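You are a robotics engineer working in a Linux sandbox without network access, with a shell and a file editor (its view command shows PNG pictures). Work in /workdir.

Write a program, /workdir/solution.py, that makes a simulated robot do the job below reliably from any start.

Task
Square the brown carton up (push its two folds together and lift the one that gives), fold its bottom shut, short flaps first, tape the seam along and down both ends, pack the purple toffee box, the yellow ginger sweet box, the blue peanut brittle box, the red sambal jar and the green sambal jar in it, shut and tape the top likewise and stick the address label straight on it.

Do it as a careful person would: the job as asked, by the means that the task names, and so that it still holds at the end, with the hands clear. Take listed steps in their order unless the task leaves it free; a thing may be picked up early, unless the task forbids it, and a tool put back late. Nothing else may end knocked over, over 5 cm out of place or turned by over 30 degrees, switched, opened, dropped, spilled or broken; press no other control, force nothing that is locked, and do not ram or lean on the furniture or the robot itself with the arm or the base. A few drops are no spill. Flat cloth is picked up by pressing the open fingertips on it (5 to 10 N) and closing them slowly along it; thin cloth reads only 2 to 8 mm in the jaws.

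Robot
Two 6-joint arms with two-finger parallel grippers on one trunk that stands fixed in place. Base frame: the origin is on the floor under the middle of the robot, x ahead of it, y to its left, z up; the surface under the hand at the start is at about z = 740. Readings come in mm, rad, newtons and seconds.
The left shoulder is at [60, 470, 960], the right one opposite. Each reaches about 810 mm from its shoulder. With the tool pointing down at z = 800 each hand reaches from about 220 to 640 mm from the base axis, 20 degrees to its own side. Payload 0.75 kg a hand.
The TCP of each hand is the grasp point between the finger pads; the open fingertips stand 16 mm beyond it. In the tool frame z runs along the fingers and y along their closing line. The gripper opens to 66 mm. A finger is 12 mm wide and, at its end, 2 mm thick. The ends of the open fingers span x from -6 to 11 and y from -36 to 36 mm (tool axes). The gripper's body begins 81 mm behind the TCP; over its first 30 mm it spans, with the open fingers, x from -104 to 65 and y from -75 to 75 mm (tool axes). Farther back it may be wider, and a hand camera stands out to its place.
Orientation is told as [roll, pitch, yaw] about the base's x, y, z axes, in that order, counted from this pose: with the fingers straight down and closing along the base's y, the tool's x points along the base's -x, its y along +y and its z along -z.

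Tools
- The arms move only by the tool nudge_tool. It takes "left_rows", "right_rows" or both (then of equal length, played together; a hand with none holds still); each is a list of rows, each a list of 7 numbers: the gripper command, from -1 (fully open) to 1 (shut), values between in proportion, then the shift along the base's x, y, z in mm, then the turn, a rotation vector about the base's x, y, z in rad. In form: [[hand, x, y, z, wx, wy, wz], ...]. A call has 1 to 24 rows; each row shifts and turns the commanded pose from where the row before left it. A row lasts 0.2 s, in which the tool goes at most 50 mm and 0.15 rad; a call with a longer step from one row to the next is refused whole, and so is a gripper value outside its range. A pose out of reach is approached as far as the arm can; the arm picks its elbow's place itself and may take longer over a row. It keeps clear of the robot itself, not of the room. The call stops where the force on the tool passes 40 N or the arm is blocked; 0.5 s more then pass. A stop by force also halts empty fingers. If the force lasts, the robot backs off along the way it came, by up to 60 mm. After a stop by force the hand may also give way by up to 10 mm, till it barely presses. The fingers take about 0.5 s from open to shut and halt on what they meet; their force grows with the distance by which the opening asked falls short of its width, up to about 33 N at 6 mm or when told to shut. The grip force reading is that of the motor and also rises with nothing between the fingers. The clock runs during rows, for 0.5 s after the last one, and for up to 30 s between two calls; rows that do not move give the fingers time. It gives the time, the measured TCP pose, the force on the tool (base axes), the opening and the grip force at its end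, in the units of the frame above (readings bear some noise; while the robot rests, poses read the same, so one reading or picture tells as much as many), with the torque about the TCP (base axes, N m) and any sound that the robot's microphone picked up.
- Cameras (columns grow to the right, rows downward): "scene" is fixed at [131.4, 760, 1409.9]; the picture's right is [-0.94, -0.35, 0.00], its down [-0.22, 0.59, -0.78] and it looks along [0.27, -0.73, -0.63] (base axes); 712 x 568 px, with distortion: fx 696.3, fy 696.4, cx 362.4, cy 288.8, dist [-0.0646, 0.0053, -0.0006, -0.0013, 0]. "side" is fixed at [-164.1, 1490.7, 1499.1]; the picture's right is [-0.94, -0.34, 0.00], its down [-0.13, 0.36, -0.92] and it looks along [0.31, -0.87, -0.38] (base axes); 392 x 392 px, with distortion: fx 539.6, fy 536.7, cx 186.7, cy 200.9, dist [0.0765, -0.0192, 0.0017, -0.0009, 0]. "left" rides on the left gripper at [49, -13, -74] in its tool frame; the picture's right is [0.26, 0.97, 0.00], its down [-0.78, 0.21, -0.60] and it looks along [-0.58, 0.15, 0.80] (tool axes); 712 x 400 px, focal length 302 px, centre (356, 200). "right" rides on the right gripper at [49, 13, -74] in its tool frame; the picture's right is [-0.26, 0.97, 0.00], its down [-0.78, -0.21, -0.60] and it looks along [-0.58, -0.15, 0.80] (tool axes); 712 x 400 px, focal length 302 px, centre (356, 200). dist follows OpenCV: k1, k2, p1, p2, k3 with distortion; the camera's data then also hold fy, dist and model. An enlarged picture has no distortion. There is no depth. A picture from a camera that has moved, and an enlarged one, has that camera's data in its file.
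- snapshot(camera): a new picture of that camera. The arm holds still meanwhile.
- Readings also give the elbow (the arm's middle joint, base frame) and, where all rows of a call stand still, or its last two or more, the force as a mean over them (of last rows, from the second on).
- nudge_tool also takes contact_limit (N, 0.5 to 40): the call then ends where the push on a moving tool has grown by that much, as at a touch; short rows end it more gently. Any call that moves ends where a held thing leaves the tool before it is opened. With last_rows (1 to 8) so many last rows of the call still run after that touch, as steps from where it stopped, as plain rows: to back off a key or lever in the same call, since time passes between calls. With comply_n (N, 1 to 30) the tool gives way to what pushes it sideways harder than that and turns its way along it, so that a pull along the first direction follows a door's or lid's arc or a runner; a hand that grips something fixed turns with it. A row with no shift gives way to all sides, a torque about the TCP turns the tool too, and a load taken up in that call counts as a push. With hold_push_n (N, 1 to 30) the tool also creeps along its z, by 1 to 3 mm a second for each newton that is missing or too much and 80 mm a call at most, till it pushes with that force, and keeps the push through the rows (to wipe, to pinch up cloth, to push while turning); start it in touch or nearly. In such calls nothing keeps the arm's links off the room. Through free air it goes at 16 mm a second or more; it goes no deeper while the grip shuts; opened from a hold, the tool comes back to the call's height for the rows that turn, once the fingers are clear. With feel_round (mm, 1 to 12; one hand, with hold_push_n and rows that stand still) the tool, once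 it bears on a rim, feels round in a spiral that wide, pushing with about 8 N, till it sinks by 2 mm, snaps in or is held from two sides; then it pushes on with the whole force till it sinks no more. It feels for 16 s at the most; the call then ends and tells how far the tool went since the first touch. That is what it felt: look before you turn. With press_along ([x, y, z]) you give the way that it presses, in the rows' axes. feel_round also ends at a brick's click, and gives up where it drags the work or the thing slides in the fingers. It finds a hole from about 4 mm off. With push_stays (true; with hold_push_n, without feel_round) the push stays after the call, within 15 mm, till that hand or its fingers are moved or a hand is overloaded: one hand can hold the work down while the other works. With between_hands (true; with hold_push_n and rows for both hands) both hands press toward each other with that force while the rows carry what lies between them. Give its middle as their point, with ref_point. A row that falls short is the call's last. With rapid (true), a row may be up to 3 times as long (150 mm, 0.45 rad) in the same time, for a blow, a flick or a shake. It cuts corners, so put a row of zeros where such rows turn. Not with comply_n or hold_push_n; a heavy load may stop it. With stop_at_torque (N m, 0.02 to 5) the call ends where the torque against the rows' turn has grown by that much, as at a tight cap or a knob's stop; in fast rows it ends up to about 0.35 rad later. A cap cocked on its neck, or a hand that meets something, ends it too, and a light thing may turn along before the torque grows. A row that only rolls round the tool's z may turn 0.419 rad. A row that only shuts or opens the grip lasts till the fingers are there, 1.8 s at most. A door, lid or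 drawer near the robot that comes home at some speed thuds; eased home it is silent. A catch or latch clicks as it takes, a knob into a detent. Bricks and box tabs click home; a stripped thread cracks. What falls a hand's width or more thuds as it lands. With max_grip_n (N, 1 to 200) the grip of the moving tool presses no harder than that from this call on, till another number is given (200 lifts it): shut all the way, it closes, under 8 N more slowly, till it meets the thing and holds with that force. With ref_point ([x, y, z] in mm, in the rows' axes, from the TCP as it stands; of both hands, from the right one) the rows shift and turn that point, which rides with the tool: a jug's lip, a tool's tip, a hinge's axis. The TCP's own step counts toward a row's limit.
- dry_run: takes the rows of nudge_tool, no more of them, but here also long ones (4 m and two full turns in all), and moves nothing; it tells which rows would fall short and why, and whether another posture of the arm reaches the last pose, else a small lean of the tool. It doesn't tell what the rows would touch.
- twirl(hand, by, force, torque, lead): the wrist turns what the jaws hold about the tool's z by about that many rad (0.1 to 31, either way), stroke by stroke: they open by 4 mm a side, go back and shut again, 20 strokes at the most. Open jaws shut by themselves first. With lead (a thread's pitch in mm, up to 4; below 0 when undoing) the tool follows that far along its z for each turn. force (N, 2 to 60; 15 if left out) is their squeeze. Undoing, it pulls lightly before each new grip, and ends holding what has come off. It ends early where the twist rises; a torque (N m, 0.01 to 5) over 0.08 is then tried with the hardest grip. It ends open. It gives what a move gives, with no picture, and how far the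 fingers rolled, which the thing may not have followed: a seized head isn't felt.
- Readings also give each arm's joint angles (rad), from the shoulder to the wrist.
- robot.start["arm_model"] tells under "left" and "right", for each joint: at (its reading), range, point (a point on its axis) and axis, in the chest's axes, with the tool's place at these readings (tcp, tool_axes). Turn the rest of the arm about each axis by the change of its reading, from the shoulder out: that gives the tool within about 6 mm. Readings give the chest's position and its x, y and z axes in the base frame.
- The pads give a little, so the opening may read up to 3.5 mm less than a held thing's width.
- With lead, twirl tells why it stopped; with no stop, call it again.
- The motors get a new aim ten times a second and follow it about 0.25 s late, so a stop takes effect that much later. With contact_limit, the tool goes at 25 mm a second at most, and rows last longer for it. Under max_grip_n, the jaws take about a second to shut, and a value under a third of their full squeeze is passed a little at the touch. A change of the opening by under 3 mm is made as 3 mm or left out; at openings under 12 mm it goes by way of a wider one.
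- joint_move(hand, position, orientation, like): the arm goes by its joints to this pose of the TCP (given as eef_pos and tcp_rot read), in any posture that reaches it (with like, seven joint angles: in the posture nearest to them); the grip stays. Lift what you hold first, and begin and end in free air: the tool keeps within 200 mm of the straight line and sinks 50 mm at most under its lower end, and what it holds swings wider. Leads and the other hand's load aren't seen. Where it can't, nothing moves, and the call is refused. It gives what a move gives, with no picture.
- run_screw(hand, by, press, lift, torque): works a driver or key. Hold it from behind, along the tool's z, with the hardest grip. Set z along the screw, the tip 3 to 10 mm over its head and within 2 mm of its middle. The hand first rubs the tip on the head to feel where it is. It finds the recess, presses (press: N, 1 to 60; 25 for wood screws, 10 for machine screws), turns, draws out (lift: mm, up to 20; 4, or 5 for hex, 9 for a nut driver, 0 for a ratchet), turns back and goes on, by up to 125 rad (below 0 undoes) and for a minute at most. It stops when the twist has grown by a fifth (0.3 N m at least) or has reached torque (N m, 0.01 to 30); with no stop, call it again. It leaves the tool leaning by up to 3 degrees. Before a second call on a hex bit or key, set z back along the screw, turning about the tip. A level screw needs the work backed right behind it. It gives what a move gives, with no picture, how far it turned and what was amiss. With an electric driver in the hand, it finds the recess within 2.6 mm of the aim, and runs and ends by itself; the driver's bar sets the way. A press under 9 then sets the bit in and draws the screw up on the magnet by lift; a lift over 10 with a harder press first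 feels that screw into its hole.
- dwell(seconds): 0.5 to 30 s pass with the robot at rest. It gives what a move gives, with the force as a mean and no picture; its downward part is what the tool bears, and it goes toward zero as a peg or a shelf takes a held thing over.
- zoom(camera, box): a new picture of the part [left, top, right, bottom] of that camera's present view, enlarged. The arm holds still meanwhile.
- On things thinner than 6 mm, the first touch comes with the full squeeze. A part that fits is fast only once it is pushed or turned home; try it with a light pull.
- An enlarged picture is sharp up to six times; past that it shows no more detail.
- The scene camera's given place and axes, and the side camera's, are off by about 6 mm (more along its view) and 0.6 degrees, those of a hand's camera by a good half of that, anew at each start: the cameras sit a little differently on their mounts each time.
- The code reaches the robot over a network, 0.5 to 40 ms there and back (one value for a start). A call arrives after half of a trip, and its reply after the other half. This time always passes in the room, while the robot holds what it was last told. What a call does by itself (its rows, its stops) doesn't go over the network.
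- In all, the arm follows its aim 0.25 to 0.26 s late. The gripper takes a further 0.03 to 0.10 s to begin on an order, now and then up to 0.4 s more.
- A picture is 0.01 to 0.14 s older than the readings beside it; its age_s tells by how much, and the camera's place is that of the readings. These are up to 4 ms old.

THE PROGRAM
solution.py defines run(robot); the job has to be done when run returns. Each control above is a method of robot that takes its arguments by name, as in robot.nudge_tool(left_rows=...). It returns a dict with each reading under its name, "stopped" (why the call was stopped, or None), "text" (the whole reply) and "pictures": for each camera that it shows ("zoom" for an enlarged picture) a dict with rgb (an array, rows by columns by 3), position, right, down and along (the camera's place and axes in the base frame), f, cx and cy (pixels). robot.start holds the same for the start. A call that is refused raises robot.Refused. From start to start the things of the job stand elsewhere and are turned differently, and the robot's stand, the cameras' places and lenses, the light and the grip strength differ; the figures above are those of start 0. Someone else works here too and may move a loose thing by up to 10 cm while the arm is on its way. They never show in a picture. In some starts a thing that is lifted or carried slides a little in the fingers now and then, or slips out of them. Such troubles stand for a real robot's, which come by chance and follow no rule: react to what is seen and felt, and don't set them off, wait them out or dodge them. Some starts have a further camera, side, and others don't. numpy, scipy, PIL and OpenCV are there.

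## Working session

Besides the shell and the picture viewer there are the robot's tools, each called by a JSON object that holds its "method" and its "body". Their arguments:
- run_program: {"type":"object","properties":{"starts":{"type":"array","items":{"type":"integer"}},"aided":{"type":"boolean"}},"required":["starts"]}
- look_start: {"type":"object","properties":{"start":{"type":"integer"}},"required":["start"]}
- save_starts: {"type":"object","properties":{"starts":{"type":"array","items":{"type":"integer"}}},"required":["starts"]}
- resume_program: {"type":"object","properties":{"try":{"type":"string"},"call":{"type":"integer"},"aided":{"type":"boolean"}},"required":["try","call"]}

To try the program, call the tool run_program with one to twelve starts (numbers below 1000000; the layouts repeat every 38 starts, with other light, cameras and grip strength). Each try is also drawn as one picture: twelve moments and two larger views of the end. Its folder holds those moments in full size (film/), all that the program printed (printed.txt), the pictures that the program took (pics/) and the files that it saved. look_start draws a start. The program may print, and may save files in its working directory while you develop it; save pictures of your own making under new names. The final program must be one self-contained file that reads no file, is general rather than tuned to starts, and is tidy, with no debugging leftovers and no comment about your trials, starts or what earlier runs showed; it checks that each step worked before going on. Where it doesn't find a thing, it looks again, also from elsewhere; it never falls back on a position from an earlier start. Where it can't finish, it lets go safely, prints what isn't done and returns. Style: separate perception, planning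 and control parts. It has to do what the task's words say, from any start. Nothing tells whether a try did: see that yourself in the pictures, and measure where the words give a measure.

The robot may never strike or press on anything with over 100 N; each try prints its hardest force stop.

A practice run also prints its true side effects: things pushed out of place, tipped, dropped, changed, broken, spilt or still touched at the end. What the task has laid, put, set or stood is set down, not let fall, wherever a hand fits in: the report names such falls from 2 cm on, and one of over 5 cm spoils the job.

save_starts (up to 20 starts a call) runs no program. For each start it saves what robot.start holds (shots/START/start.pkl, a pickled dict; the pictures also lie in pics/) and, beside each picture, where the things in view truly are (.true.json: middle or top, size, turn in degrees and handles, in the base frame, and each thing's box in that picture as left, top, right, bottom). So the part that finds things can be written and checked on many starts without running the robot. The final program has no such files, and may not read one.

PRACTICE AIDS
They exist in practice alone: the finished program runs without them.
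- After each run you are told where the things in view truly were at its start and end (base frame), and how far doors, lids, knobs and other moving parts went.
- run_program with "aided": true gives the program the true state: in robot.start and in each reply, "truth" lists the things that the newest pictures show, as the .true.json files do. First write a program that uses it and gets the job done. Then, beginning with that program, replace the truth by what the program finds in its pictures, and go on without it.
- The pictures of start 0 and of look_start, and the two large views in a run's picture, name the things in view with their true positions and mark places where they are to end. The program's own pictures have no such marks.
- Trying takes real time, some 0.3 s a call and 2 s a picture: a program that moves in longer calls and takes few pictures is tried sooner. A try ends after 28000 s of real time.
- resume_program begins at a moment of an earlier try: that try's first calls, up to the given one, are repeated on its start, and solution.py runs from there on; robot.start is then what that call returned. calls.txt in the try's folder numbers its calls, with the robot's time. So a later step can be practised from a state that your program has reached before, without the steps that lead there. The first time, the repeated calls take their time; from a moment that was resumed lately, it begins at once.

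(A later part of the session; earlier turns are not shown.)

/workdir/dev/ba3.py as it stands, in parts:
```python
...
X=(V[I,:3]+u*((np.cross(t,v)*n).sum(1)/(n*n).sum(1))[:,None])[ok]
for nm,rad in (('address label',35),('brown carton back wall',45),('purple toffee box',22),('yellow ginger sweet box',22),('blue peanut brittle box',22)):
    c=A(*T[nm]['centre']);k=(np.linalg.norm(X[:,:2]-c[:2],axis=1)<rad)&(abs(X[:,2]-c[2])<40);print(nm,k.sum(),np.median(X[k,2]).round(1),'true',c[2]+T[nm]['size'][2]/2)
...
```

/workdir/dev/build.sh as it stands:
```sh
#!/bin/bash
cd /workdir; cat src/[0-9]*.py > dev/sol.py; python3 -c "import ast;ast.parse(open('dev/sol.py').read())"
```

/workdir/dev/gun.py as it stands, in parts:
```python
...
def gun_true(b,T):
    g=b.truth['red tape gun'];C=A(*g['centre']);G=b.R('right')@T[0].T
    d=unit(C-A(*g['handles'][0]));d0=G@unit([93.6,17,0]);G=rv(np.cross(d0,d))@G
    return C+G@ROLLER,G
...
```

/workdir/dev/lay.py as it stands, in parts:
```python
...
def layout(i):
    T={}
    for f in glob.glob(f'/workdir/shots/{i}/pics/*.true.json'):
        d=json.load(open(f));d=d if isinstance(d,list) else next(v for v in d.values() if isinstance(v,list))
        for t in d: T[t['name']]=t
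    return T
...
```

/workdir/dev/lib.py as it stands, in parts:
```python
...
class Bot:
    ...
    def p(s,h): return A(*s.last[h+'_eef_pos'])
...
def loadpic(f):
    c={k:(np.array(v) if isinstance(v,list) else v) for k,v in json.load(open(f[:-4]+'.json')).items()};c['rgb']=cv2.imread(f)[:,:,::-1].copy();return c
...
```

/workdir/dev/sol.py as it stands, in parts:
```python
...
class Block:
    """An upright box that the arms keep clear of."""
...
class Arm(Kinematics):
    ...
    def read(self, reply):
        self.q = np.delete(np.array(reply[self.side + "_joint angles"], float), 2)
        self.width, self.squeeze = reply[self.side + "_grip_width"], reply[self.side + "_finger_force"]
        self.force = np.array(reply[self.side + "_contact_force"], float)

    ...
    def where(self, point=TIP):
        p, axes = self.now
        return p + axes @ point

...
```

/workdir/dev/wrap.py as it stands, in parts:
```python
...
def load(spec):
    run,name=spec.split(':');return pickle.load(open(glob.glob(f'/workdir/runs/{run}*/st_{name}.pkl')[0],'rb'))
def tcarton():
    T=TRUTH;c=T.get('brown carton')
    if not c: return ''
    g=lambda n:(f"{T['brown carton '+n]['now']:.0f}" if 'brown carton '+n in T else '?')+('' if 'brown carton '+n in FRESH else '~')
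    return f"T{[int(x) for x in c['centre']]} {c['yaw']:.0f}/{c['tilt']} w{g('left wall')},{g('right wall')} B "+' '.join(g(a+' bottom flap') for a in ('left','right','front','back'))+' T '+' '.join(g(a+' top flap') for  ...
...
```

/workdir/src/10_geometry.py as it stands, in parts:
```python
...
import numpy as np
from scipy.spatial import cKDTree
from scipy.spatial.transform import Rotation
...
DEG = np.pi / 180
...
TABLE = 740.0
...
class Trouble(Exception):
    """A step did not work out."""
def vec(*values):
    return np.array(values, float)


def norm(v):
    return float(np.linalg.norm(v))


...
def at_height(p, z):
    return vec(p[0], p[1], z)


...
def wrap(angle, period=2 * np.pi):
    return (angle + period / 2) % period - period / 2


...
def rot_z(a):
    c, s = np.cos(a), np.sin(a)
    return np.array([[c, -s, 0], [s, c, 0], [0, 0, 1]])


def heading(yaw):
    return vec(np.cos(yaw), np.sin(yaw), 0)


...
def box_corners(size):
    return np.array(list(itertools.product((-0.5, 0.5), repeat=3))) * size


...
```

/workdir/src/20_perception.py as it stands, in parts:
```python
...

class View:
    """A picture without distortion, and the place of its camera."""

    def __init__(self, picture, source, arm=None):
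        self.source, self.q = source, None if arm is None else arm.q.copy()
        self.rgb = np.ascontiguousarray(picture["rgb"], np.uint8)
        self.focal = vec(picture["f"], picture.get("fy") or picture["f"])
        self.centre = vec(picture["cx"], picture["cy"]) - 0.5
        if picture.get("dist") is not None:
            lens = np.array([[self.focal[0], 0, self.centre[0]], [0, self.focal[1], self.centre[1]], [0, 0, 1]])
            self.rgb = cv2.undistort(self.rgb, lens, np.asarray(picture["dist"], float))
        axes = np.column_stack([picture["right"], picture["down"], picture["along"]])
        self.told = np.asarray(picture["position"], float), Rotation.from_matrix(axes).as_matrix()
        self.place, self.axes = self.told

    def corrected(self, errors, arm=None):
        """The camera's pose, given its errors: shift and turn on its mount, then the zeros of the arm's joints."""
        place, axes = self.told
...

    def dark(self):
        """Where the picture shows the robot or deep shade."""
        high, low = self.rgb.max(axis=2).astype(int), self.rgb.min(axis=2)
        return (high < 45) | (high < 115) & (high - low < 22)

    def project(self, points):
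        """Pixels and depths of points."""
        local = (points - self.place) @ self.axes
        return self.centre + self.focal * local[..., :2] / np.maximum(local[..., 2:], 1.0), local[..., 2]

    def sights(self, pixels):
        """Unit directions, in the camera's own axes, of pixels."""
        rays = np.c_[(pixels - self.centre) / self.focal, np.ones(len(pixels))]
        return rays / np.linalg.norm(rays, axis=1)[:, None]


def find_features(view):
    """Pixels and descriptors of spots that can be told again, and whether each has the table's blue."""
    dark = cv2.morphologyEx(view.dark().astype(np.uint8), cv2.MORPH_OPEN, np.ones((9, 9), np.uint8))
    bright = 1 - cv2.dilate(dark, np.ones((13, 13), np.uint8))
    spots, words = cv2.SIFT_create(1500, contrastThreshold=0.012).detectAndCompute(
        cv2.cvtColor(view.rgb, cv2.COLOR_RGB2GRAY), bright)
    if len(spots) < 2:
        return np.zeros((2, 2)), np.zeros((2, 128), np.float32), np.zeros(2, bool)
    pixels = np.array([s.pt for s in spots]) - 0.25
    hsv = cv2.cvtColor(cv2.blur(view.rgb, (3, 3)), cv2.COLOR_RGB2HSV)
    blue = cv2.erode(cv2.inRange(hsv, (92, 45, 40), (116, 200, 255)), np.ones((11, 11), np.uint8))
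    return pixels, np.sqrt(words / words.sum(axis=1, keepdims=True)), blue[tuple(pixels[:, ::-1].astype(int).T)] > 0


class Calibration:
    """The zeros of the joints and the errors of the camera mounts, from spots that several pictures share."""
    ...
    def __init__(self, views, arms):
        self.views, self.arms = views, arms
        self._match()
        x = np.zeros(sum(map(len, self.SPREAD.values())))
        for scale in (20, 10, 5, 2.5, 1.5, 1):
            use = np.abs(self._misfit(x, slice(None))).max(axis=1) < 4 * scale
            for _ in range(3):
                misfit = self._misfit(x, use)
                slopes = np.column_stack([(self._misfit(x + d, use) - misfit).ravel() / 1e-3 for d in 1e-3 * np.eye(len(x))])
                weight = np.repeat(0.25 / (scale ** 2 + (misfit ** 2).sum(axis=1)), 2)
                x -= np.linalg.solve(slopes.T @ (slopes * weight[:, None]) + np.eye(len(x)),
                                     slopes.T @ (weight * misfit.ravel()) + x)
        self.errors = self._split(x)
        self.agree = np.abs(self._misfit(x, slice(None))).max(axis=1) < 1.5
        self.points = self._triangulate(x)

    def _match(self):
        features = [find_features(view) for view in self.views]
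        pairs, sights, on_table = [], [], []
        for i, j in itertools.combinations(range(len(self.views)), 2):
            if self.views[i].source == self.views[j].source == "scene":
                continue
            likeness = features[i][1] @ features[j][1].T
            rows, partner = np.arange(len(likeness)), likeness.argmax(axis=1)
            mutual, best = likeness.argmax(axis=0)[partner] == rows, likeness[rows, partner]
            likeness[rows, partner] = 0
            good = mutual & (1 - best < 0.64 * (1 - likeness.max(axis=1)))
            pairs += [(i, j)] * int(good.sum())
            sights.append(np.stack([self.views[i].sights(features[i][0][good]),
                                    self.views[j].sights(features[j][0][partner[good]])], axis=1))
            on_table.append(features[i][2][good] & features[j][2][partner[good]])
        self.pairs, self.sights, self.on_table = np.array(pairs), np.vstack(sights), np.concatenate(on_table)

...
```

```bash
cd /workdir/src; sed -i 's/^from scipy.spatial import cKDTree/from scipy.optimize import minimize\nfrom scipy.spatial import cKDTree/' 10_geometry.py
python3 - <<'E'
s=open('20_perception.py').read()
s=s.replace("""        self.place, self.axes = self.told

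""","""        self.place, self.axes = self.told
        self.colours = sort_colours(self.rgb)

""")
s=s.replace('''    def dark(self):
        """Where the picture shows the robot or deep shade."""
        high, low = self.rgb.max(axis=2).astype(int), self.rgb.min(axis=2)
        return (high < 45) | (high < 115) & (high - low < 22)

''','')
s=s.replace("view.dark().astype(np.uint8)","(view.colours == DARK).astype(np.uint8)")
s=s.replace("""    hsv = cv2.cvtColor(cv2.blur(view.rgb, (3, 3)), cv2.COLOR_RGB2HSV)
    blue = cv2.erode(cv2.inRange(hsv, (92, 45, 40), (116, 200, 255)), np.ones((11, 11), np.uint8))
""","""    blue = cv2.erode((view.colours == CLOTH).astype(np.uint8), np.ones((11, 11), np.uint8))
""")
s=s.replace('''class View:''','''DARK, OTHER, CLOTH, CARD, WHITE, PURPLE, YELLOW, BLUE, RED, GREEN, ORANGE = range(11)


def sort_colours(rgb):
    """The colour class of each pixel. DARK is the robot or deep shade, CLOTH the table's top."""
    rgb = cv2.GaussianBlur(rgb, (0, 0), 0.7)
    hue, strength, value = (part.astype(int) for part in cv2.split(cv2.cvtColor(rgb, cv2.COLOR_RGB2HSV_FULL)))
    hue = hue * 360 // 256
    bluish = (hue > 180) & (hue < 240) & (strength > 30)
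    usual = np.median(strength[bluish & (value > 110)]) if (bluish & (value > 110)).sum() > 5000 else 100
    classes = [(DARK, (value < 42) | (value < 120) & (strength * value < 22 * 255)),
               (BLUE, bluish & (hue > 205) & (strength > np.clip(usual + 65, 150, 185))),
               (CLOTH, bluish),
               (WHITE, (strength < 42) & (value > 140)),
               (PURPLE, (hue >= 250) & (hue < 315) & (strength > 70)),
               (GREEN, (hue > 85) & (hue < 160) & (strength > 65)),
               (YELLOW, (hue > 42) & (hue < 64) & (strength > 125)),
               (RED, ((hue > 345) | (hue < 9)) & (strength > 120)),
               (ORANGE, (hue > 22) & (hue <= 42) & (strength > 178)),
               (CARD, (hue > 23) & (hue < 48) & (strength > 72))]
    return np.select([where for _, where in classes], [name for name, _ in classes], OTHER).astype(np.uint8)


class View:''')
s=s.replace('''    def sights(self, pixels):''','''    def colours_at(self, points):
        """The colour class that is seen toward each point; DARK outside the picture."""
        pixels, depth = self.project(points)
        size = np.array(self.colours.shape[::-1])
        inside = (depth > 30) & ((pixels >= 0) & (pixels <= size - 1)).all(axis=-1)
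        pixels = np.clip(np.round(pixels), 0, size - 1).astype(int)
        return np.where(inside, self.colours[pixels[..., 1], pixels[..., 0]], DARK)

    def outline(self, parts):
        """The part of the picture around convex solids (an array of their corners), and their mask in it."""
        local = (parts - self.place) @ self.axes
        if local[..., 2].min() < 15:
            local = [cut_at_depth(part, 15) for part in local if part[:, 2].max() > 15]
        pixels = [self.centre + self.focal * part[:, :2] / part[:, 2:] for part in local]
        every = np.vstack(pixels + [np.full((0, 2), 0.0)])
        low = np.maximum(every.min(axis=0, initial=1e4), 0).astype(int)
        high = np.minimum(every.max(axis=0, initial=-1) + 2, self.colours.shape[::-1]).astype(int)
        mask = np.zeros(np.maximum(high - low, 0)[::-1], np.uint8)
        if mask.size:
            for part in pixels:
                cv2.fillConvexPoly(mask, cv2.convexHull(((part - low) * 8).astype(np.int32)), 1, cv2.LINE_8, 3)
        return np.s_[low[1]:low[1] + mask.shape[0], low[0]:low[0] + mask.shape[1]], mask

    def sights(self, pixels):''')
s=s.replace('''def find_features(view):''','''def cut_at_depth(corners, depth):
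    """Corners of what is left of a convex solid beyond a depth."""
    far, near = corners[corners[:, 2] > depth][:, None], corners[corners[:, 2] <= depth][None]
    cuts = far + (near - far) * (depth - far[..., 2:]) / (near[..., 2:] - far[..., 2:])
    return np.vstack([far[:, 0], cuts.reshape(-1, 3)])


def find_features(view):''')
open('20_perception.py','w').write(s)
E
cat > 22_models.py <<'E'
def liking(**weights):
    """How much each colour class speaks for a thing. What isn't named speaks against it, but for DARK."""
    table = np.full(ORANGE + 1, -1.0, np.float32)
    table[DARK] = 0
    for name, weight in weights.items():
        table[globals()[name.upper()]] = weight
    return table


class Evidence:
    """Pictures, weighed for one kind of thing."""

    def __init__(self, views, weights):
        self.views, self.weights = views, weights
        self.maps = [weights[view.colours] for view in views]

    def score(self, parts):
        total = 0.0
        for view, weights in zip(self.views, self.maps):
            window, mask = view.outline(parts)
            if mask.size:
                total += cv2.mean(weights[window], mask)[0] * cv2.countNonZero(mask)
        return total

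    def support(self, parts):
        """How many pixels within the outlines speak for the thing, and their share of those that tell anything."""
        seen = np.concatenate([weights[window][mask > 0] for weights, (window, mask)
                               in zip(self.maps, (view.outline(parts) for view in self.views))] + [[]])
        pro, contra = seen[seen > 0].sum(), -seen[seen < 0].sum()
        return pro, pro / (pro + contra + 1)

    def fit(self, parts_of, start, steps, stiffness=0.0, rounds=2):
        """The values near `start` whose solids cover the pictures best; `stiffness` holds them near it."""
        start, steps = np.asarray(start, float), np.asarray(steps, float)
        x = np.zeros(len(start))

        def cost(x):
            return np.sum(stiffness * x ** 2) - self.score(parts_of(start + x * steps))

        for size in 0.5 ** np.arange(rounds):
            simplex = x + size * np.vstack([np.zeros(len(x)), np.eye(len(x))])
            x = minimize(cost, x, method="Nelder-Mead", options=dict(
                initial_simplex=simplex, xatol=0.04, fatol=np.inf, maxfev=60 * len(x), adaptive=len(x) > 4)).x
        return start + x * steps


def slab(centre, size):
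    return np.tile(box_corners(size) + centre, (3, 1))


def drum(centre, diameter, height):
    ring = np.array([heading(a) for a in np.arange(12) * np.pi / 6]) * diameter * 0.512
    return np.vstack([ring - Z * height / 2, ring + Z * height / 2]) + centre


class Thing:
    """A rigid thing that stands on the table, known by its outline and its colours."""

    def __init__(self, name, size, parts, weights, period=np.pi, middle=0.0):
        self.name, self.size, self.weights, self.period = name, vec(*size), weights, period
        self.solids, self.middle = np.array(parts), middle
        self.place, self.yaw = None, 0.0

    @property
    def round(self):
        return self.period == 0

    def parts(self, values):
        return self.solids @ rot_z(0.0 if self.round else values[2]).T + at_height(values, TABLE)

    def block(self):
        return Block(at_height(self.place, TABLE + self.size[2] / 2), self.size, self.yaw)

    def locate(self, views, region):
        """Looks for the thing within a region (least and greatest x and y); tells whether it was found."""
        evidence = Evidence(views, self.weights)
        (x0, y0), (x1, y1) = region
        grid = np.stack(np.meshgrid(np.arange(x0, x1, 5.0), np.arange(y0, y1, 5.0), [TABLE + self.size[2] - 2]), -1)[:, :, 0]
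        votes = np.array([self.weights[view.colours_at(grid)] for view in views])
        votes = (np.maximum(votes, 0) ** 2 * 3 + np.minimum(votes, 0)).sum(axis=0) / ((votes != 0).sum(axis=0) + 1)
        votes = cv2.GaussianBlur(np.maximum(votes, 0).astype(np.float32), (0, 0), self.size[:2].min() / 15)
        guesses = []
        for _ in range(3):
            peak = grid[np.unravel_index(votes.argmax(), votes.shape)]
            votes[np.linalg.norm(grid - peak, axis=2) < self.size[:2].min() * 0.6] = 0
            yaws = [0.0] if self.round else np.arange(0, self.period, 15 * DEG)
            guesses += [vec(*(peak - heading(yaw) * self.middle)[:2], yaw) for yaw in yaws]
        guesses.sort(key=lambda guess: -evidence.score(self.parts(guess)))
        count = 2 if self.round else 3
        fits = [evidence.fit(self.parts, guess[:count], (10, 10, 0.15)[:count]) for guess in guesses[:2]]
        best = max(fits, key=lambda values: evidence.score(self.parts(values)))
        pixels, share = self.found = evidence.support(self.parts(best))
        if pixels < 150 or share < 0.6:
            return False
        self.place, self.yaw = at_height(best, TABLE), 0.0 if self.round else wrap(best[2], self.period)
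        return True


def make_goods():
    def hidden_by_others(**own):
        return liking(**{**dict(purple=-0.3, yellow=-0.3, blue=-0.3, red=-0.3, green=-0.3), **own})

    boxes = [("purple toffee box", (105, 48, 32)), ("yellow ginger sweet box", (85, 50, 30)),
             ("blue peanut brittle box", (95, 45, 35))]
    goods = [Thing(name, size, [slab(Z * size[2] / 2, size)], hidden_by_others(white=0.15, other=0, **{name.split()[0]: 1}))
             for name, size in boxes]
    return goods + [Thing(colour + " sambal jar", (51, 51, 60), [drum(Z * 52, 51, 16)],
                          hidden_by_others(white=-0.5, other=-0.5, **{colour: 1}), period=0) for colour in ("red", "green")]


def make_gun():
    parts = [slab((-90, -17, 29), (125, 24, 24)), drum(vec(30, 7.5, 29), 110, 48)]
    return Thing("tape gun", (307, 125, 58), parts, liking(red=1, orange=1, card=0.3, other=-0.3), 2 * np.pi, 30.0)


def make_label():
    return Thing("address label", (76, 114, 75), [slab(Z * 75, (76, 114, 0.2))], liking(white=1, other=0, red=0))


def make_blank():
    """The carton as it lies flat; its x runs from the left fold to the right one."""
    return Thing("flat carton", (410, 271, 12), [slab(Z * 6, (412, 270, 9))], liking(card=1, orange=0.3, red=0))


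def find_table(views):
    """The least and greatest x and y of the table's top."""
    xs, ys = np.arange(60, 1000, 5.0), np.arange(-1000, 1000, 5.0)
    grid = np.stack(np.meshgrid(xs, ys, [TABLE], indexing="ij"), -1)[:, :, 0]
    seen = np.array([view.colours_at(grid) for view in views])
    top = cv2.morphologyEx(((seen == CLOTH).sum(axis=0) > 0.5 * (seen != DARK).sum(axis=0)).astype(np.uint8),
                           cv2.MORPH_OPEN, np.ones((3, 3), np.uint8))
    rows, columns = np.nonzero(top.sum(axis=1) > 20)[0], np.nonzero(top.sum(axis=0) > 20)[0]
    if not len(rows) or not len(columns):
        raise Trouble("the table was not seen")
    return vec(xs[rows[0]], ys[columns[0]]), vec(xs[rows[-1]], ys[columns[-1]])


E
cd ../dev; bash build.sh; cat > t1.py <<'E'
from wrap import *
for s in (0,3,9,13,26,36):
    job,n,T=load(f'058_start{s}:survey');t=time.time();arms={a.side:a for a in job.rig.arms}
    for v in job.raw: v.colours=sort_colours(v.rgb)
    c=Calibration(job.raw,arms);print(s,f'{time.time()-t:.1f}s',len(c.pairs),c.agree.sum(),(c.agree&c.on_table).sum(),c.on_table.sum(),*[np.r_[e[:3],e[3:]/DEG].round(1) for e in c.errors.values()][:2 if s==3 else 0])
    for v in job.raw: v.place,v.axes=v.corrected(c.errors[v.source],arms.get(v.source))
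    pickle.dump((job.raw,T,c.points),open(f'sv{s}.pkl','wb'))
E
cat > t2.py <<'E'
from wrap import *
for s in (0,3,9,13,26,36):
    V,T,P=pickle.load(open(f'sv{s}.pkl','rb'))
    for v in V: v.colours=sort_colours(v.rgb)
    t=time.time();tb=find_table(V);o=f'{s} {tb[0]} {tb[1]}'
    for g,n in [(g,g.name) for g in make_goods()]+[(make_gun(),'red tape gun'),(make_label(),'address label'),(make_blank(),'brown carton')]:
        ok=g.locate(V,tb);c=vec(*T[n]['centre'])+(heading(T[n]['yaw']*DEG)*85 if n=='brown carton' else 0)
        o+=f"\n   {n[:9]} {ok} {g.found[0]:.0f}/{g.found[1]:.2f}"
        if ok: o+=f" {(g.place-c)[:2]} {wrap(g.yaw-T[n]['yaw']*DEG,g.period or 1e-6)/DEG:.1f}"
    print(o.replace('\n  ',' |'),f'{time.time()-t:.1f}s')
pal=np.array([(0,0,0),(128,128,128),(230,190,140),(80,150,200),(255,255,255),(200,0,160),(0,255,255),(255,0,0),(0,0,255),(0,200,0),(0,120,255)],np.uint8)
ims=[cv2.resize(x,(534,300),interpolation=0) for i in (0,7,12) for x in (V[i].rgb[:,:,::-1],pal[V[i].colours])]
cv2.imwrite('v.png',np.vstack([np.hstack(ims[i:i+2]) for i in (0,2,4)]))
E
python3 t1.py; python3 t2.py
```

```text
0 6.1s 7652 2593 95 312
3 4.6s 7127 2669 62 357 [ 2.2 -1.5  6.3  0.3  0.1 -0.1  0.1  0.5 -0.3  1.2 -1.7  1.8] [-1.1 -6.   1.2 -0.  -0.2 -0.1  0.8  0.5  0.2 -3.7 -0.8 -0.5]
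9 4.1s 7160 2510 139 416
13 6.2s 6991 1863 82 631
26 5.0s 7907 3068 105 335
36 5.6s 7688 2760 44 179
0 [ 185. -765.] [885. 575.] | purple to True 25390/0.82 [2.2 2.1] -1.3 | yellow gi True 4424/0.61 [83.7  8.8] -88.7 | blue pean False 14226/0.47 | red samba True 15569/0.94 [-0.3  1.2] 0.0 | green sam True 14558/0.94 [-0.3  1.7] 0.0 | red tape  True 68684/0.95 [12.9  4.6] 1.0 | address l True 28507/1.00 [6.4 4.6] -0.4 | brown car True 685742/0.96 [4.  1.7] 0.1 3.6s
3 [ 180. -770.] [880. 570.] | purple to True 18884/0.91 [ 4.4 -2.7] -1.0 | yellow gi True 11106/0.87 [ 5.3 -3.5] 0.1 | blue pean False 11227/0.43 | red samba True 20598/0.97 [ 3.5 -0.9] -0.0 | green sam True 9989/0.94 [ 4.1 -2.4] -0.0 | red tape  True 73658/0.93 [ 4.7 -3.8] 0.1 | address l True 28170/0.99 [-1.7 -7.4] -0.9 | brown car True 749225/0.96 [ 2.2 -4.7] -0.1 3.3s
9 [ 170. -800.] [825. 525.] | purple to True 26292/0.93 [-2.2  3.1] -0.1 | yellow gi False 9279/0.59 | blue pean False 11833/0.45 | red samba True 18930/0.96 [-2.2  0.3] 0.0 | green sam True 11446/0.97 [-5.5 -0.1] 0.0 | red tape  True 68400/0.95 [6.9 7.5] 0.8 | address l True 32766/1.00 [0.1 4. ] 0.1 | brown car True 589718/0.96 [-0.5 -0.7] -0.2 3.8s
13 [ 180. -805.] [875. 520.] | purple to True 10000/0.90 [-3.3 -0.7] -0.9 | yellow gi True 11680/0.66 [-1.5 -1.8] -0.6 | blue pean True 17088/0.61 [-3.2 -0.9] -0.8 | red samba True 17094/0.95 [-2.6  0.2] -0.0 | green sam True 12440/0.92 [-2.8 -0.6] 0.0 | red tape  True 69819/0.95 [ 4.  -1.3] 0.3 | address l True 42194/1.00 [-1.1 -1.5] -0.5 | brown car True 672928/0.96 [-1.4 -1.9] -0.6 3.6s
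26 [ 275. -670.] [975. 680.] | purple to True 19536/0.83 [-4.9  3.8] 0.4 | yellow gi True 10014/0.74 [-6.   4.6] 1.0 | blue pean True 1161/0.88 [ 172.2 -169.8] -52.3 | red samba True 14533/0.92 [-5.2  4.3] 0.0 | green sam True 12332/0.93 [-5.4  3.1] 0.0 | red tape  True 63929/0.95 [7.7 6.1] 1.2 | address l True 5723/1.00 [ 284.5 -148.9] -26.2 | brown car True 711521/0.95 [-2.1  3.8] 0.6 3.3s
36 [ 235. -725.] [945. 655.] | purple to True 20378/0.85 [3.9 3.2] 0.8 | yellow gi False 8153/0.51 | blue pean False 15995/0.52 | red samba True 15576/0.97 [3.3 3.5] -0.0 | green sam True 11276/0.93 [3.2 2.4] -0.0 | red tape  True 61063/0.93 [16.7  4.7] 0.8 | address l True 37639/0.99 [8.1 9.9] 3.1 | brown car True 697679/0.96 [5.3 2.4] 0.1 4.3s
```

View /workdir/dev/v.png

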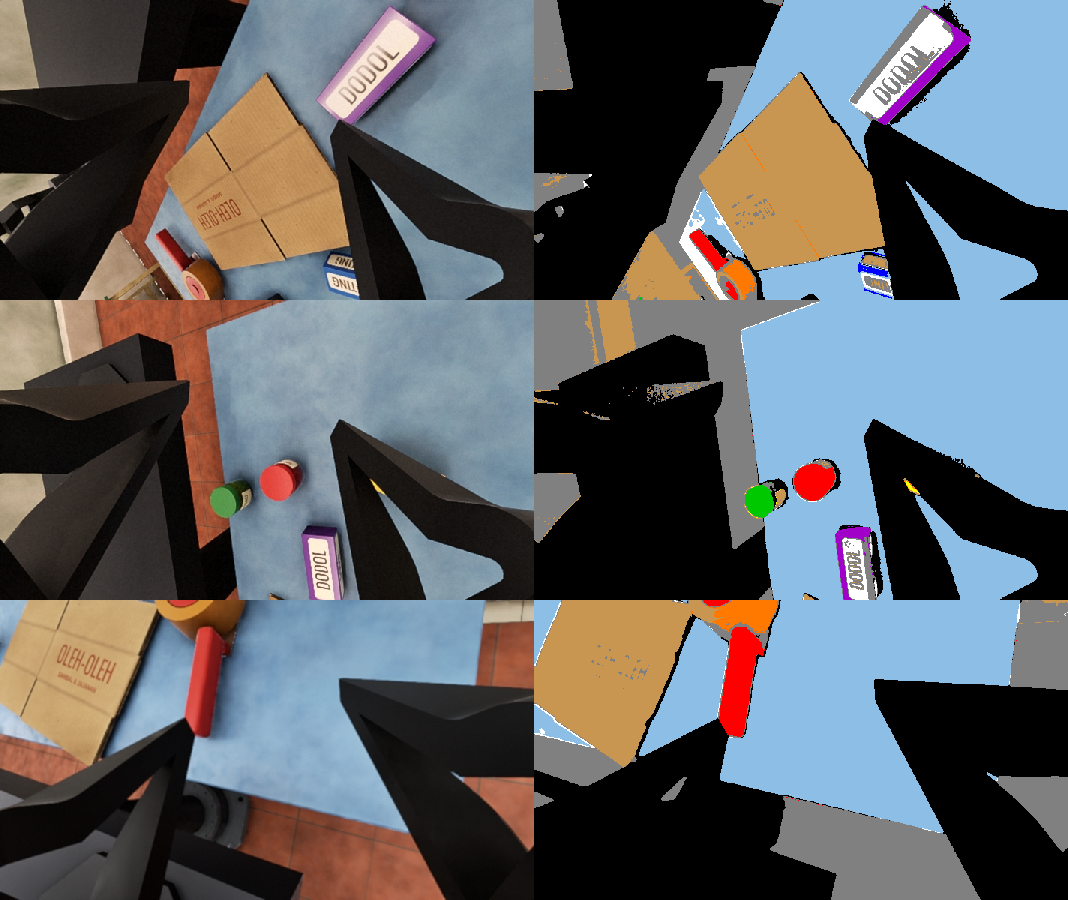

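```bash
cd /workdir/dev; cat > t3.py <<'E'
from wrap import *
import warnings;warnings.simplefilter('ignore')
V,T,P=pickle.load(open('sv13.pkl','rb'));off=vec(-2.5,-.5,0)
def rect(n,z,W,H,k,best=False):
    c=at_height(T[n]['centre'],z)+off;R=rot_z(T[n]['yaw']*DEG);gx,gy=np.meshgrid(np.arange(-W,W,1/k),np.arange(H,-H,-1/k));G=c+np.stack([gx,gy,0*gx],-1)@R.T;S=[]
    for v in V:
        uv,d=v.project(G);im=cv2.remap(v.rgb,*uv.astype(np.float32).transpose(2,0,1),1).astype(np.float32);dk=cv2.dilate(cv2.morphologyEx((v.colours_at(G)==DARK).astype(np.uint8),cv2.MORPH_OPEN,np.ones((15,15))),np.ones((5,5)))>0;im[dk]=np.nan
        if np.linalg.norm(v.place-c)<450: S.append(im)
    im=np.nan_to_num(np.nanmedian(S,0))[:,:,::-1].astype(np.uint8).copy()
    for x in range(-W//10*10,W,10): im[:6+6*(x%50==0),int((x+W)*k)]=(0,255,255);im[int(H*k)-2:int(H*k)+2,int((x+W)*k)]=(0,255,0)
    for y in range(-H//10*10+10,H,10): im[int((H-y)*k),:6+6*(y%50==0)]=(0,255,255)
    return im
a=np.hstack([rect(n,z,60,35,3) for n,z in (('purple toffee box',772),('yellow ginger sweet box',770),('blue peanut brittle box',775))])
b=np.hstack([rect('red tape gun',z,180,80,1.5) for z in (781,794)])
c=np.hstack([rect('address label',z,90,80,2) for z in (815,790,765)])
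cv2.imwrite('v.png',np.vstack([a,b,c]))
for s in (0,3,9,13,26,36):
    V,T,P=pickle.load(open(f'sv{s}.pkl','rb'));n='blue peanut brittle box';rng=np.random.default_rng(0);p=rng.uniform(-1,1,(400,2))*(44,19);p[:,0]=np.sign(p[:,0])*44
    G=at_height(T[n]['centre'],775)+np.c_[p,0*p[:,0]]@rot_z(T[n]['yaw']*DEG).T;r=[];fp=[]
    for v in V:
        h=cv2.cvtColor(cv2.GaussianBlur(v.rgb,(0,0),.7),cv2.COLOR_RGB2HSV_FULL).astype(float);h[...,0]*=360/256;m=v.colours==CLOTH;med=np.median(h[m],0);fp.append(np.percentile(h[m]-med,[95,99],0)[:,:2].ravel())
        k=np.isin(v.colours_at(G),(CLOTH,BLUE))
        if k.sum()>100: u=np.round(v.project(G[k])[0]).astype(int);r.append(tuple(int(x) for x in np.percentile(h[u[:,1],u[:,0]]-med,65,0)[:2]))
    print(s,np.median(fp,0),r)
E
python3 t3.py
```

```text
0 [ 4.2 17.5  7.  27.5] [(11, 39), (7, 58), (8, 65), (11, 30), (11, 53), (11, 43), (9, 49), (9, 43), (11, 27), (11, 80), (11, -9), (12, 18)]
3 [ 2.8 13.5  4.2 23. ] [(9, 85), (7, 24), (8, -7), (9, 68), (7, 25), (9, 74), (12, 35), (11, 76), (11, 7), (9, 66), (11, 77), (11, 49), (-1, -34)]
9 [ 2.8 18.   7.  25.5] [(16, 36), (11, 45), (11, 2), (11, 29), (11, -31), (15, 65), (11, 0), (16, 78), (19, -20), (12, 62), (11, 48), (15, 51), (11, 33)]
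13 [ 2.8 16.5  5.6 26. ] [(12, 78), (12, -31), (14, 39), (9, -16), (9, 25), (12, 118), (12, 68), (9, 59), (11, 41), (12, 82), (14, 93), (16, -31)]
26 [ 4.2 13.5  7.  24. ] [(5, 31), (7, 25), (5, 28), (2, -2), (1, -13), (1, -26)]
36 [ 4.2 18.   9.8 30. ] [(11, 74), (11, 80), (9, 70), (7, 45), (11, 133), (7, 46), (11, 131), (11, 133), (12, 75), (12, 144), (9, 70), (14, 117)]
```

View /workdir/dev/v.png

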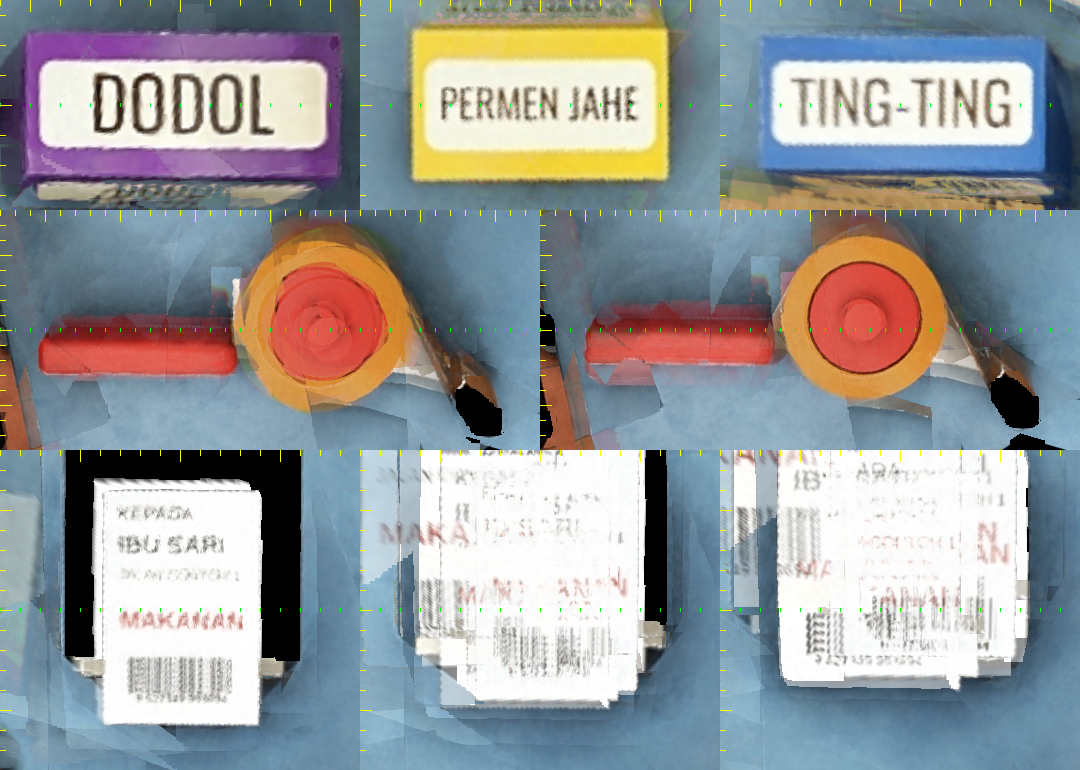

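```bash
cd /workdir/src; python3 - <<'E'
s=open('20_perception.py').read()
a=s.index("    usual = np.median(strength");b=s.index("               (CLOTH, bluish)")
s=s[:a]+'''    lit = bluish & (value > 110)
    usual_hue, usual = (np.median(hue[lit]), np.median(strength[lit])) if lit.sum() > 20000 else (206, 100)
    classes = [(DARK, (value < 42) | (value < 120) & (strength * value < 22 * 255)),
               (BLUE, bluish & (hue > usual_hue + 3) & (strength > usual + 15)
                & (5 * (hue - usual_hue) + strength - usual > 75)),
'''+s[b:]
s=s.replace("(hue < 315) & (strength > 70)","(hue < 320) & (strength > 45)").replace("(hue > 42) & (hue < 64) & (strength > 125)","(hue > 45) & (hue < 66) & (strength > 85)").replace("(hue > 22) & (hue <= 42) & (strength > 178)","(hue > 22) & (hue <= 42) & (strength > 172)").replace("(hue > 23) & (hue < 48) & (strength > 72)","(hue > 23) & (hue <= 45) & (strength > 72)")
open('20_perception.py','w').write(s)
s=open('22_models.py').read()
a=s.index('    def fit(self');b=s.index('def slab(')
s=s[:a].rstrip()+'''


def best_values(score, start, steps, stiffness=0.0, rounds=2):
    """The values near `start` that score best; `stiffness` holds them near it."""
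    start, steps = np.asarray(start, float), np.asarray(steps, float)
    x = np.zeros(len(start))
    for size in 0.5 ** np.arange(rounds):
        simplex = x + size * np.vstack([np.zeros(len(x)), np.eye(len(x))])
        x = minimize(lambda v: np.sum(stiffness * v ** 2) - score(start + v * steps), x, method="Nelder-Mead",
                     options=dict(initial_simplex=simplex, xatol=0.04, fatol=np.inf, maxfev=60 * len(x),
                                  adaptive=len(x) > 4)).x
    return start + x * steps


'''+s[b:]
a=s.index('class Thing:');b=s.index('def find_table')
s=s[:a]+'''class Thing:
    """A rigid thing on the table. Each of its layers is a list of convex solids with the colours to be seen there."""

    def __init__(self, name, size, layers, period=np.pi, middle=0.0):
        self.name, self.size, self.period, self.middle = name, vec(*size), period, middle
        self.layers = [(np.array(solids), weights) for solids, weights in layers]
        self.place, self.yaw = None, 0.0

    @property
    def round(self):
        return self.period == 0

    def block(self):
        return Block(self.place + Z * self.size[2] / 2, self.size, self.yaw)

    def _parts(self, solids, values):
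        return solids @ rot_z(0.0 if self.round else values[2]).T + at_height(values, TABLE)

    def _guesses(self, views, region):
        (x0, y0), (x1, y1) = region
        grid = np.stack(np.meshgrid(np.arange(x0, x1, 5.0), np.arange(y0, y1, 5.0), [TABLE + self.size[2] - 2]), -1)[:, :, 0]
        votes = np.array([self.layers[0][1][view.colours_at(grid)] for view in views])
        votes = np.where(votes > 0, 3 * votes ** 2, votes).sum(axis=0) / ((votes != 0).sum(axis=0) + 1)
        votes = cv2.GaussianBlur(np.maximum(votes, 0).astype(np.float32), (0, 0), self.size[:2].min() / 12)
        for _ in range(5):
            peak = grid[np.unravel_index(votes.argmax(), votes.shape)]
            votes[np.linalg.norm(grid - peak, axis=2) < self.size[:2].min() * 0.45] = 0
            yaws = [0.0] if self.round else np.arange(0, self.period, 15 * DEG)
            yield [vec(*(peak - heading(yaw) * self.middle)[:2], yaw) for yaw in yaws]

    def locate(self, views, region):
        """Looks for the thing within a region (least and greatest x and y); tells whether it was found."""
        layers = [(Evidence(views, weights), solids) for solids, weights in self.layers]

        def score(values):
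            return sum(evidence.score(self._parts(solids, values)) for evidence, solids in layers)

        count = 2 if self.round else 3
        guesses = sorted((max(group, key=score) for group in self._guesses(views, region)), key=score)[-3:]
        best = max((best_values(score, guess[:count], (10, 10, 0.15)[:count]) for guess in guesses), key=score)
        pixels, share = self.found = layers[0][0].support(self._parts(layers[0][1], best))
        if pixels < 150 or share < 0.55:
            return False
        self.place, self.yaw = at_height(best, TABLE), 0.0 if self.round else wrap(best[2], self.period)
        return True


def make_goods():
    others = dict(purple=-0.5, yellow=-0.5, blue=-0.5, red=-0.3, green=-0.3)
    goods = []
    for name, size in (("purple toffee box", (105, 48, 32)), ("yellow ginger sweet box", (85, 50, 30)),
                       ("blue peanut brittle box", (95, 45, 35))):
        colour = name.split()[0]
        body = [slab(Z * size[2] / 2, size)], liking(**{**others, colour: 1}, white=0, other=0, card=-0.5, cloth=-0.6)
        print_on_top = [slab(Z * size[2], vec(*size) * (0.9, 0.58, 0))], liking(white=0.5, other=0.2, card=0)
        goods.append(Thing(name, size, [body, print_on_top]))
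    for colour in ("red", "green"):
        lid = [drum(Z * 52, 51, 16)], liking(**{**others, colour: 1}, white=-0.5, other=-0.5)
        goods.append(Thing(colour + " sambal jar", (51, 51, 60), [lid], period=0))
    return goods


def make_gun():
    body = [slab((-88, -17, 29), (132, 25, 24)), drum(vec(35, 9, 29), 109, 48)], liking(red=1, orange=1, card=0.5, other=0)
    red = [slab((-88, -17, 29), (132, 25, 24)), drum(vec(35, 9, 54), 74, 1)], liking(red=1, other=0)
    return Thing("tape gun", (307, 125, 58), [body, red], 2 * np.pi, 35.0)


def make_label():
    return Thing("address label", (76, 114, 75), [([slab(Z * 75, (76, 114, 0))], liking(white=1, other=0, red=0, dark=-0.1))])


def make_blank():
    """The carton as it lies flat; its x runs from the left fold to the right one."""
    return Thing("flat carton", (410, 271, 12), [([slab(Z * 6, (412, 270, 9))], liking(card=1, orange=0.3, red=0))])


'''+s[b:]
open('22_models.py','w').write(s)
E
cd ../dev; bash build.sh; cat > t2.py <<'E'
from wrap import *
def errs(V,T,only=None):
    tb=find_table(V);o='';E=[]
    for g,n in ([(g,g.name) for g in make_goods()]+[(make_gun(),'red tape gun'),(make_label(),'address label'),(make_blank(),'brown carton')])[:only]:
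        ok=g.locate(V,tb if 'label' not in n else ((450,-600),(850,-150)));c=vec(*T[n]['centre'])+(heading(T[n]['yaw']*DEG)*85 if n=='brown carton' else 0)
        o+=f" |{n[:5]} {g.found[1]:.2f}"
        if ok: o+=f" {(g.place-c)[:2]} {wrap(g.yaw-T[n]['yaw']*DEG,g.period or 1e-6)/DEG:.0f}";E.append((g.place-c)[:2])
    return o,np.array(E)
if __name__=='__main__':
  for s in (0,3,9,13,26,36):
    V,T,P=pickle.load(open(f'sv{s}.pkl','rb'))
    for v in V: v.colours=sort_colours(v.rgb)
    t=time.time();print(s,errs(V,T)[0],f'{time.time()-t:.1f}s')
E
python3 t2.py
cat > t1.py <<'E'
from t2 import *
import types
src=open('sol.py').read()
for tag,rep in (('w1',[('0.25 / (scale','1 / (scale')]),('w4',[('0.25 / (scale','4 / (scale')]),('noplane',[('0.25 / (scale','1 / (scale'),('np.concatenate(on_table)','np.concatenate(on_table)&False')])):
    m=types.ModuleType('m');t=src
    for a,b in rep: assert a in t;t=t.replace(a,b)
    exec(t,m.__dict__);o=tag
    for s in (0,3,9,13,26,36):
        job,n,T=load(f'058_start{s}:survey');arms={a.side:a for a in job.rig.arms}
        for v in job.raw: v.colours=sort_colours(v.rgb)
        c=m.Calibration(job.raw,arms)
        for v in job.raw: v.place,v.axes=v.corrected(c.errors[v.source],arms.get(v.source))
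        o+=f" {np.median(errs(job.raw,T,5)[1],0)} {c.agree.sum()}"
    print(o)
E
python3 t1.py
```

```text
0  |purpl 0.88 [2.3 2.4] -1 |yello 0.22 |blue  0.78 [1.2 1.2] 0 |red s 0.94 [-0.3  1.2] 0 |green 0.94 [-0.3  1.7] 0 |red t 0.99 [7.5 3.2] 0 |addre 0.94 [6.1 5.1] -1 |brown 0.96 [3.5 1.4] -0 8.1s
3  |purpl 0.94 [ 3.9 -3.2] -1 |yello 0.91 [ 5.  -3.5] -0 |blue  0.73 [ 3.  -4.1] -0 |red s 0.97 [ 3.5 -0.9] -0 |green 0.94 [ 4.1 -2.4] -0 |red t 0.96 [-0.2 -5.1] 0 |addre 0.94 [-1.6 -7.2] -1 |brown 0.96 [ 2.  -4.7] -0 9.0s
9  |purpl 0.96 [-2.1  2.6] 0 |yello 0.72 [-3.9  0.9] -1 |blue  0.84 [-3.4  1.3] 0 |red s 0.96 [-2.2  0.3] 0 |green 0.97 [-5.5 -0.1] 0 |red t 0.99 [2.3 4. ] 0 |addre 0.97 [0.1 3.9] 0 |brown 0.96 [-0.4 -1. ] -0 6.3s
13  |purpl 0.94 [-3.1 -0.8] -0 |yello 0.73 [-2.6 -0.1] 0 |blue  0.83 [-1.8 -1.1] -0 |red s 0.95 [-2.5  0.2] -0 |green 0.92 [-2.8 -0.6] 0 |red t 0.99 [-1.3 -1.1] 0 |addre 0.98 [-1.3 -1.5] -1 |brown 0.96 [-1.1 -1.8] -1 5.9s
26  |purpl 0.88 [-4.8  3.9] 0 |yello 0.75 [-5.9  4.4] 1 |blue  0.81 [-5.4  5.2] -0 |red s 0.92 [-5.2  4.3] 0 |green 0.93 [-5.4  3.1] 0 |red t 0.98 [2.9 5.2] 1 |addre 0.95 [-0.1  8.6] -0 |brown 0.95 [-2.   4.3] 1 6.0s
36  |purpl 0.92 [3.2 3.4] 1 |yello 0.39 |blue  0.78 [6. 2.] -2 |red s 0.97 [3.3 3.5] -0 |green 0.92 [3.3 2.4] -0 |red t 0.97 [11.1  3.6] 1 |addre 0.96 [8.1 9.5] 3 |brown 0.96 [5.8 2.1] 0 6.8s
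w1 [0.5 1.7] 2595 [ 3.8 -3. ] 2669 [-3.4  1.1] 2509 [-2.6 -0.5] 1867 [-5.4  4.4] 3067 [3.1 3.1] 2759
w4 [0.1 1.8] 2595 [ 3.7 -3. ] 2680 [-3.6  1.1] 2515 [-2.7 -0.6] 1868 [-5.3  4.4] 3066 [3.6 3.2] 2756
noplane [0.3 1.6] 2617 [ 3.8 -2.9] 2712 [-3.2  0.7] 2523 [-2.6 -0.7] 1881 [-5.3  4.3] 3080 [3.2 2.5] 2776
```

```bash
cd /workdir/dev; sed -i 's|0.25 / (scale|1 / (scale|' ../src/20_perception.py; cat > t3.py <<'E'
from wrap import *
ims=[]
for s in (0,36,9):
    V,T,P=pickle.load(open(f'sv{s}.pkl','rb'));n='yellow ginger sweet box';c=vec(*T[n]['centre']);row=[]
    for v in sorted(V,key=lambda v:norm(v.place-c)):
        u,d=v.project(c);u=u.astype(int)
        if v.colours_at(c+box_corners((40,40,0))).min()==DARK or len(row)>4: continue
        im=np.pad(v.rgb,((70,70),(70,70),(0,0)))[u[1]:u[1]+140,u[0]:u[0]+140];row.append(cv2.resize(im[:,:,::-1],(180,180)))
    ims.append(np.hstack(row+[row[0]*0]*(5-len(row))))
cv2.imwrite('v.png',np.vstack(ims))
import lib,json
R={}
for i in range(38):
  for cam in ('scene','left','right'):
    f=f'/workdir/shots/{i}/pics/000_{cam}.png';v=View(lib.loadpic(f),cam);T=__import__('lay').layout(i);h=cv2.cvtColor(cv2.GaussianBlur(v.rgb,(0,0),.7),cv2.COLOR_RGB2HSV_FULL).astype(float);h[...,0]*=360/256
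    m=v.colours==CLOTH
    if m.sum()>5000: R.setdefault('table',[]).append(np.median(h[m],0))
    for nm,sz,lo,hi in (('brown carton',(200,200,10),15,70),('yellow ginger sweet box',(85,50,30),15,70)):
        w,mk=v.outline(np.array([box_corners(sz)@rot_z(T[nm]['yaw']*DEG).T+T[nm]['centre']]));p=h[w][mk>0];p=p[(p[:,0]>lo)&(p[:,0]<hi)&(p[:,1]>70)&(p[:,2]>60)]
        if len(p)>600: R.setdefault(nm,[]).append(np.r_[np.percentile(p[:,0],[20,80]),np.percentile(p[:,1],[20,80])])
for k,r in R.items(): print(k,len(r),*[np.percentile(np.array(r)[:,j],[0,5,50,95,100]) for j in range(len(r[0]))])
E
python3 t3.py
```

```text
table 114 [191.2 196.9 205.3 209.5 210.9] [ 44.   58.6  87.  109.3 125. ] [131.  144.  176.5 213.  246. ]
brown carton 109 [28.1 30.9 33.8 39.4 45. ] [29.5 32.3 35.2 40.8 46.4] [ 77.  103.  122.  140.8 145. ] [ 88.  110.  128.  147.6 150. ]
yellow ginger sweet box 57 [30.9 36.6 42.2 49.2 52. ] [40.8 45.  50.6 59.3 60.5] [ 78.   85.4 111.8 143.  205. ] [126.  155.4 194.  217.8 222. ]
```

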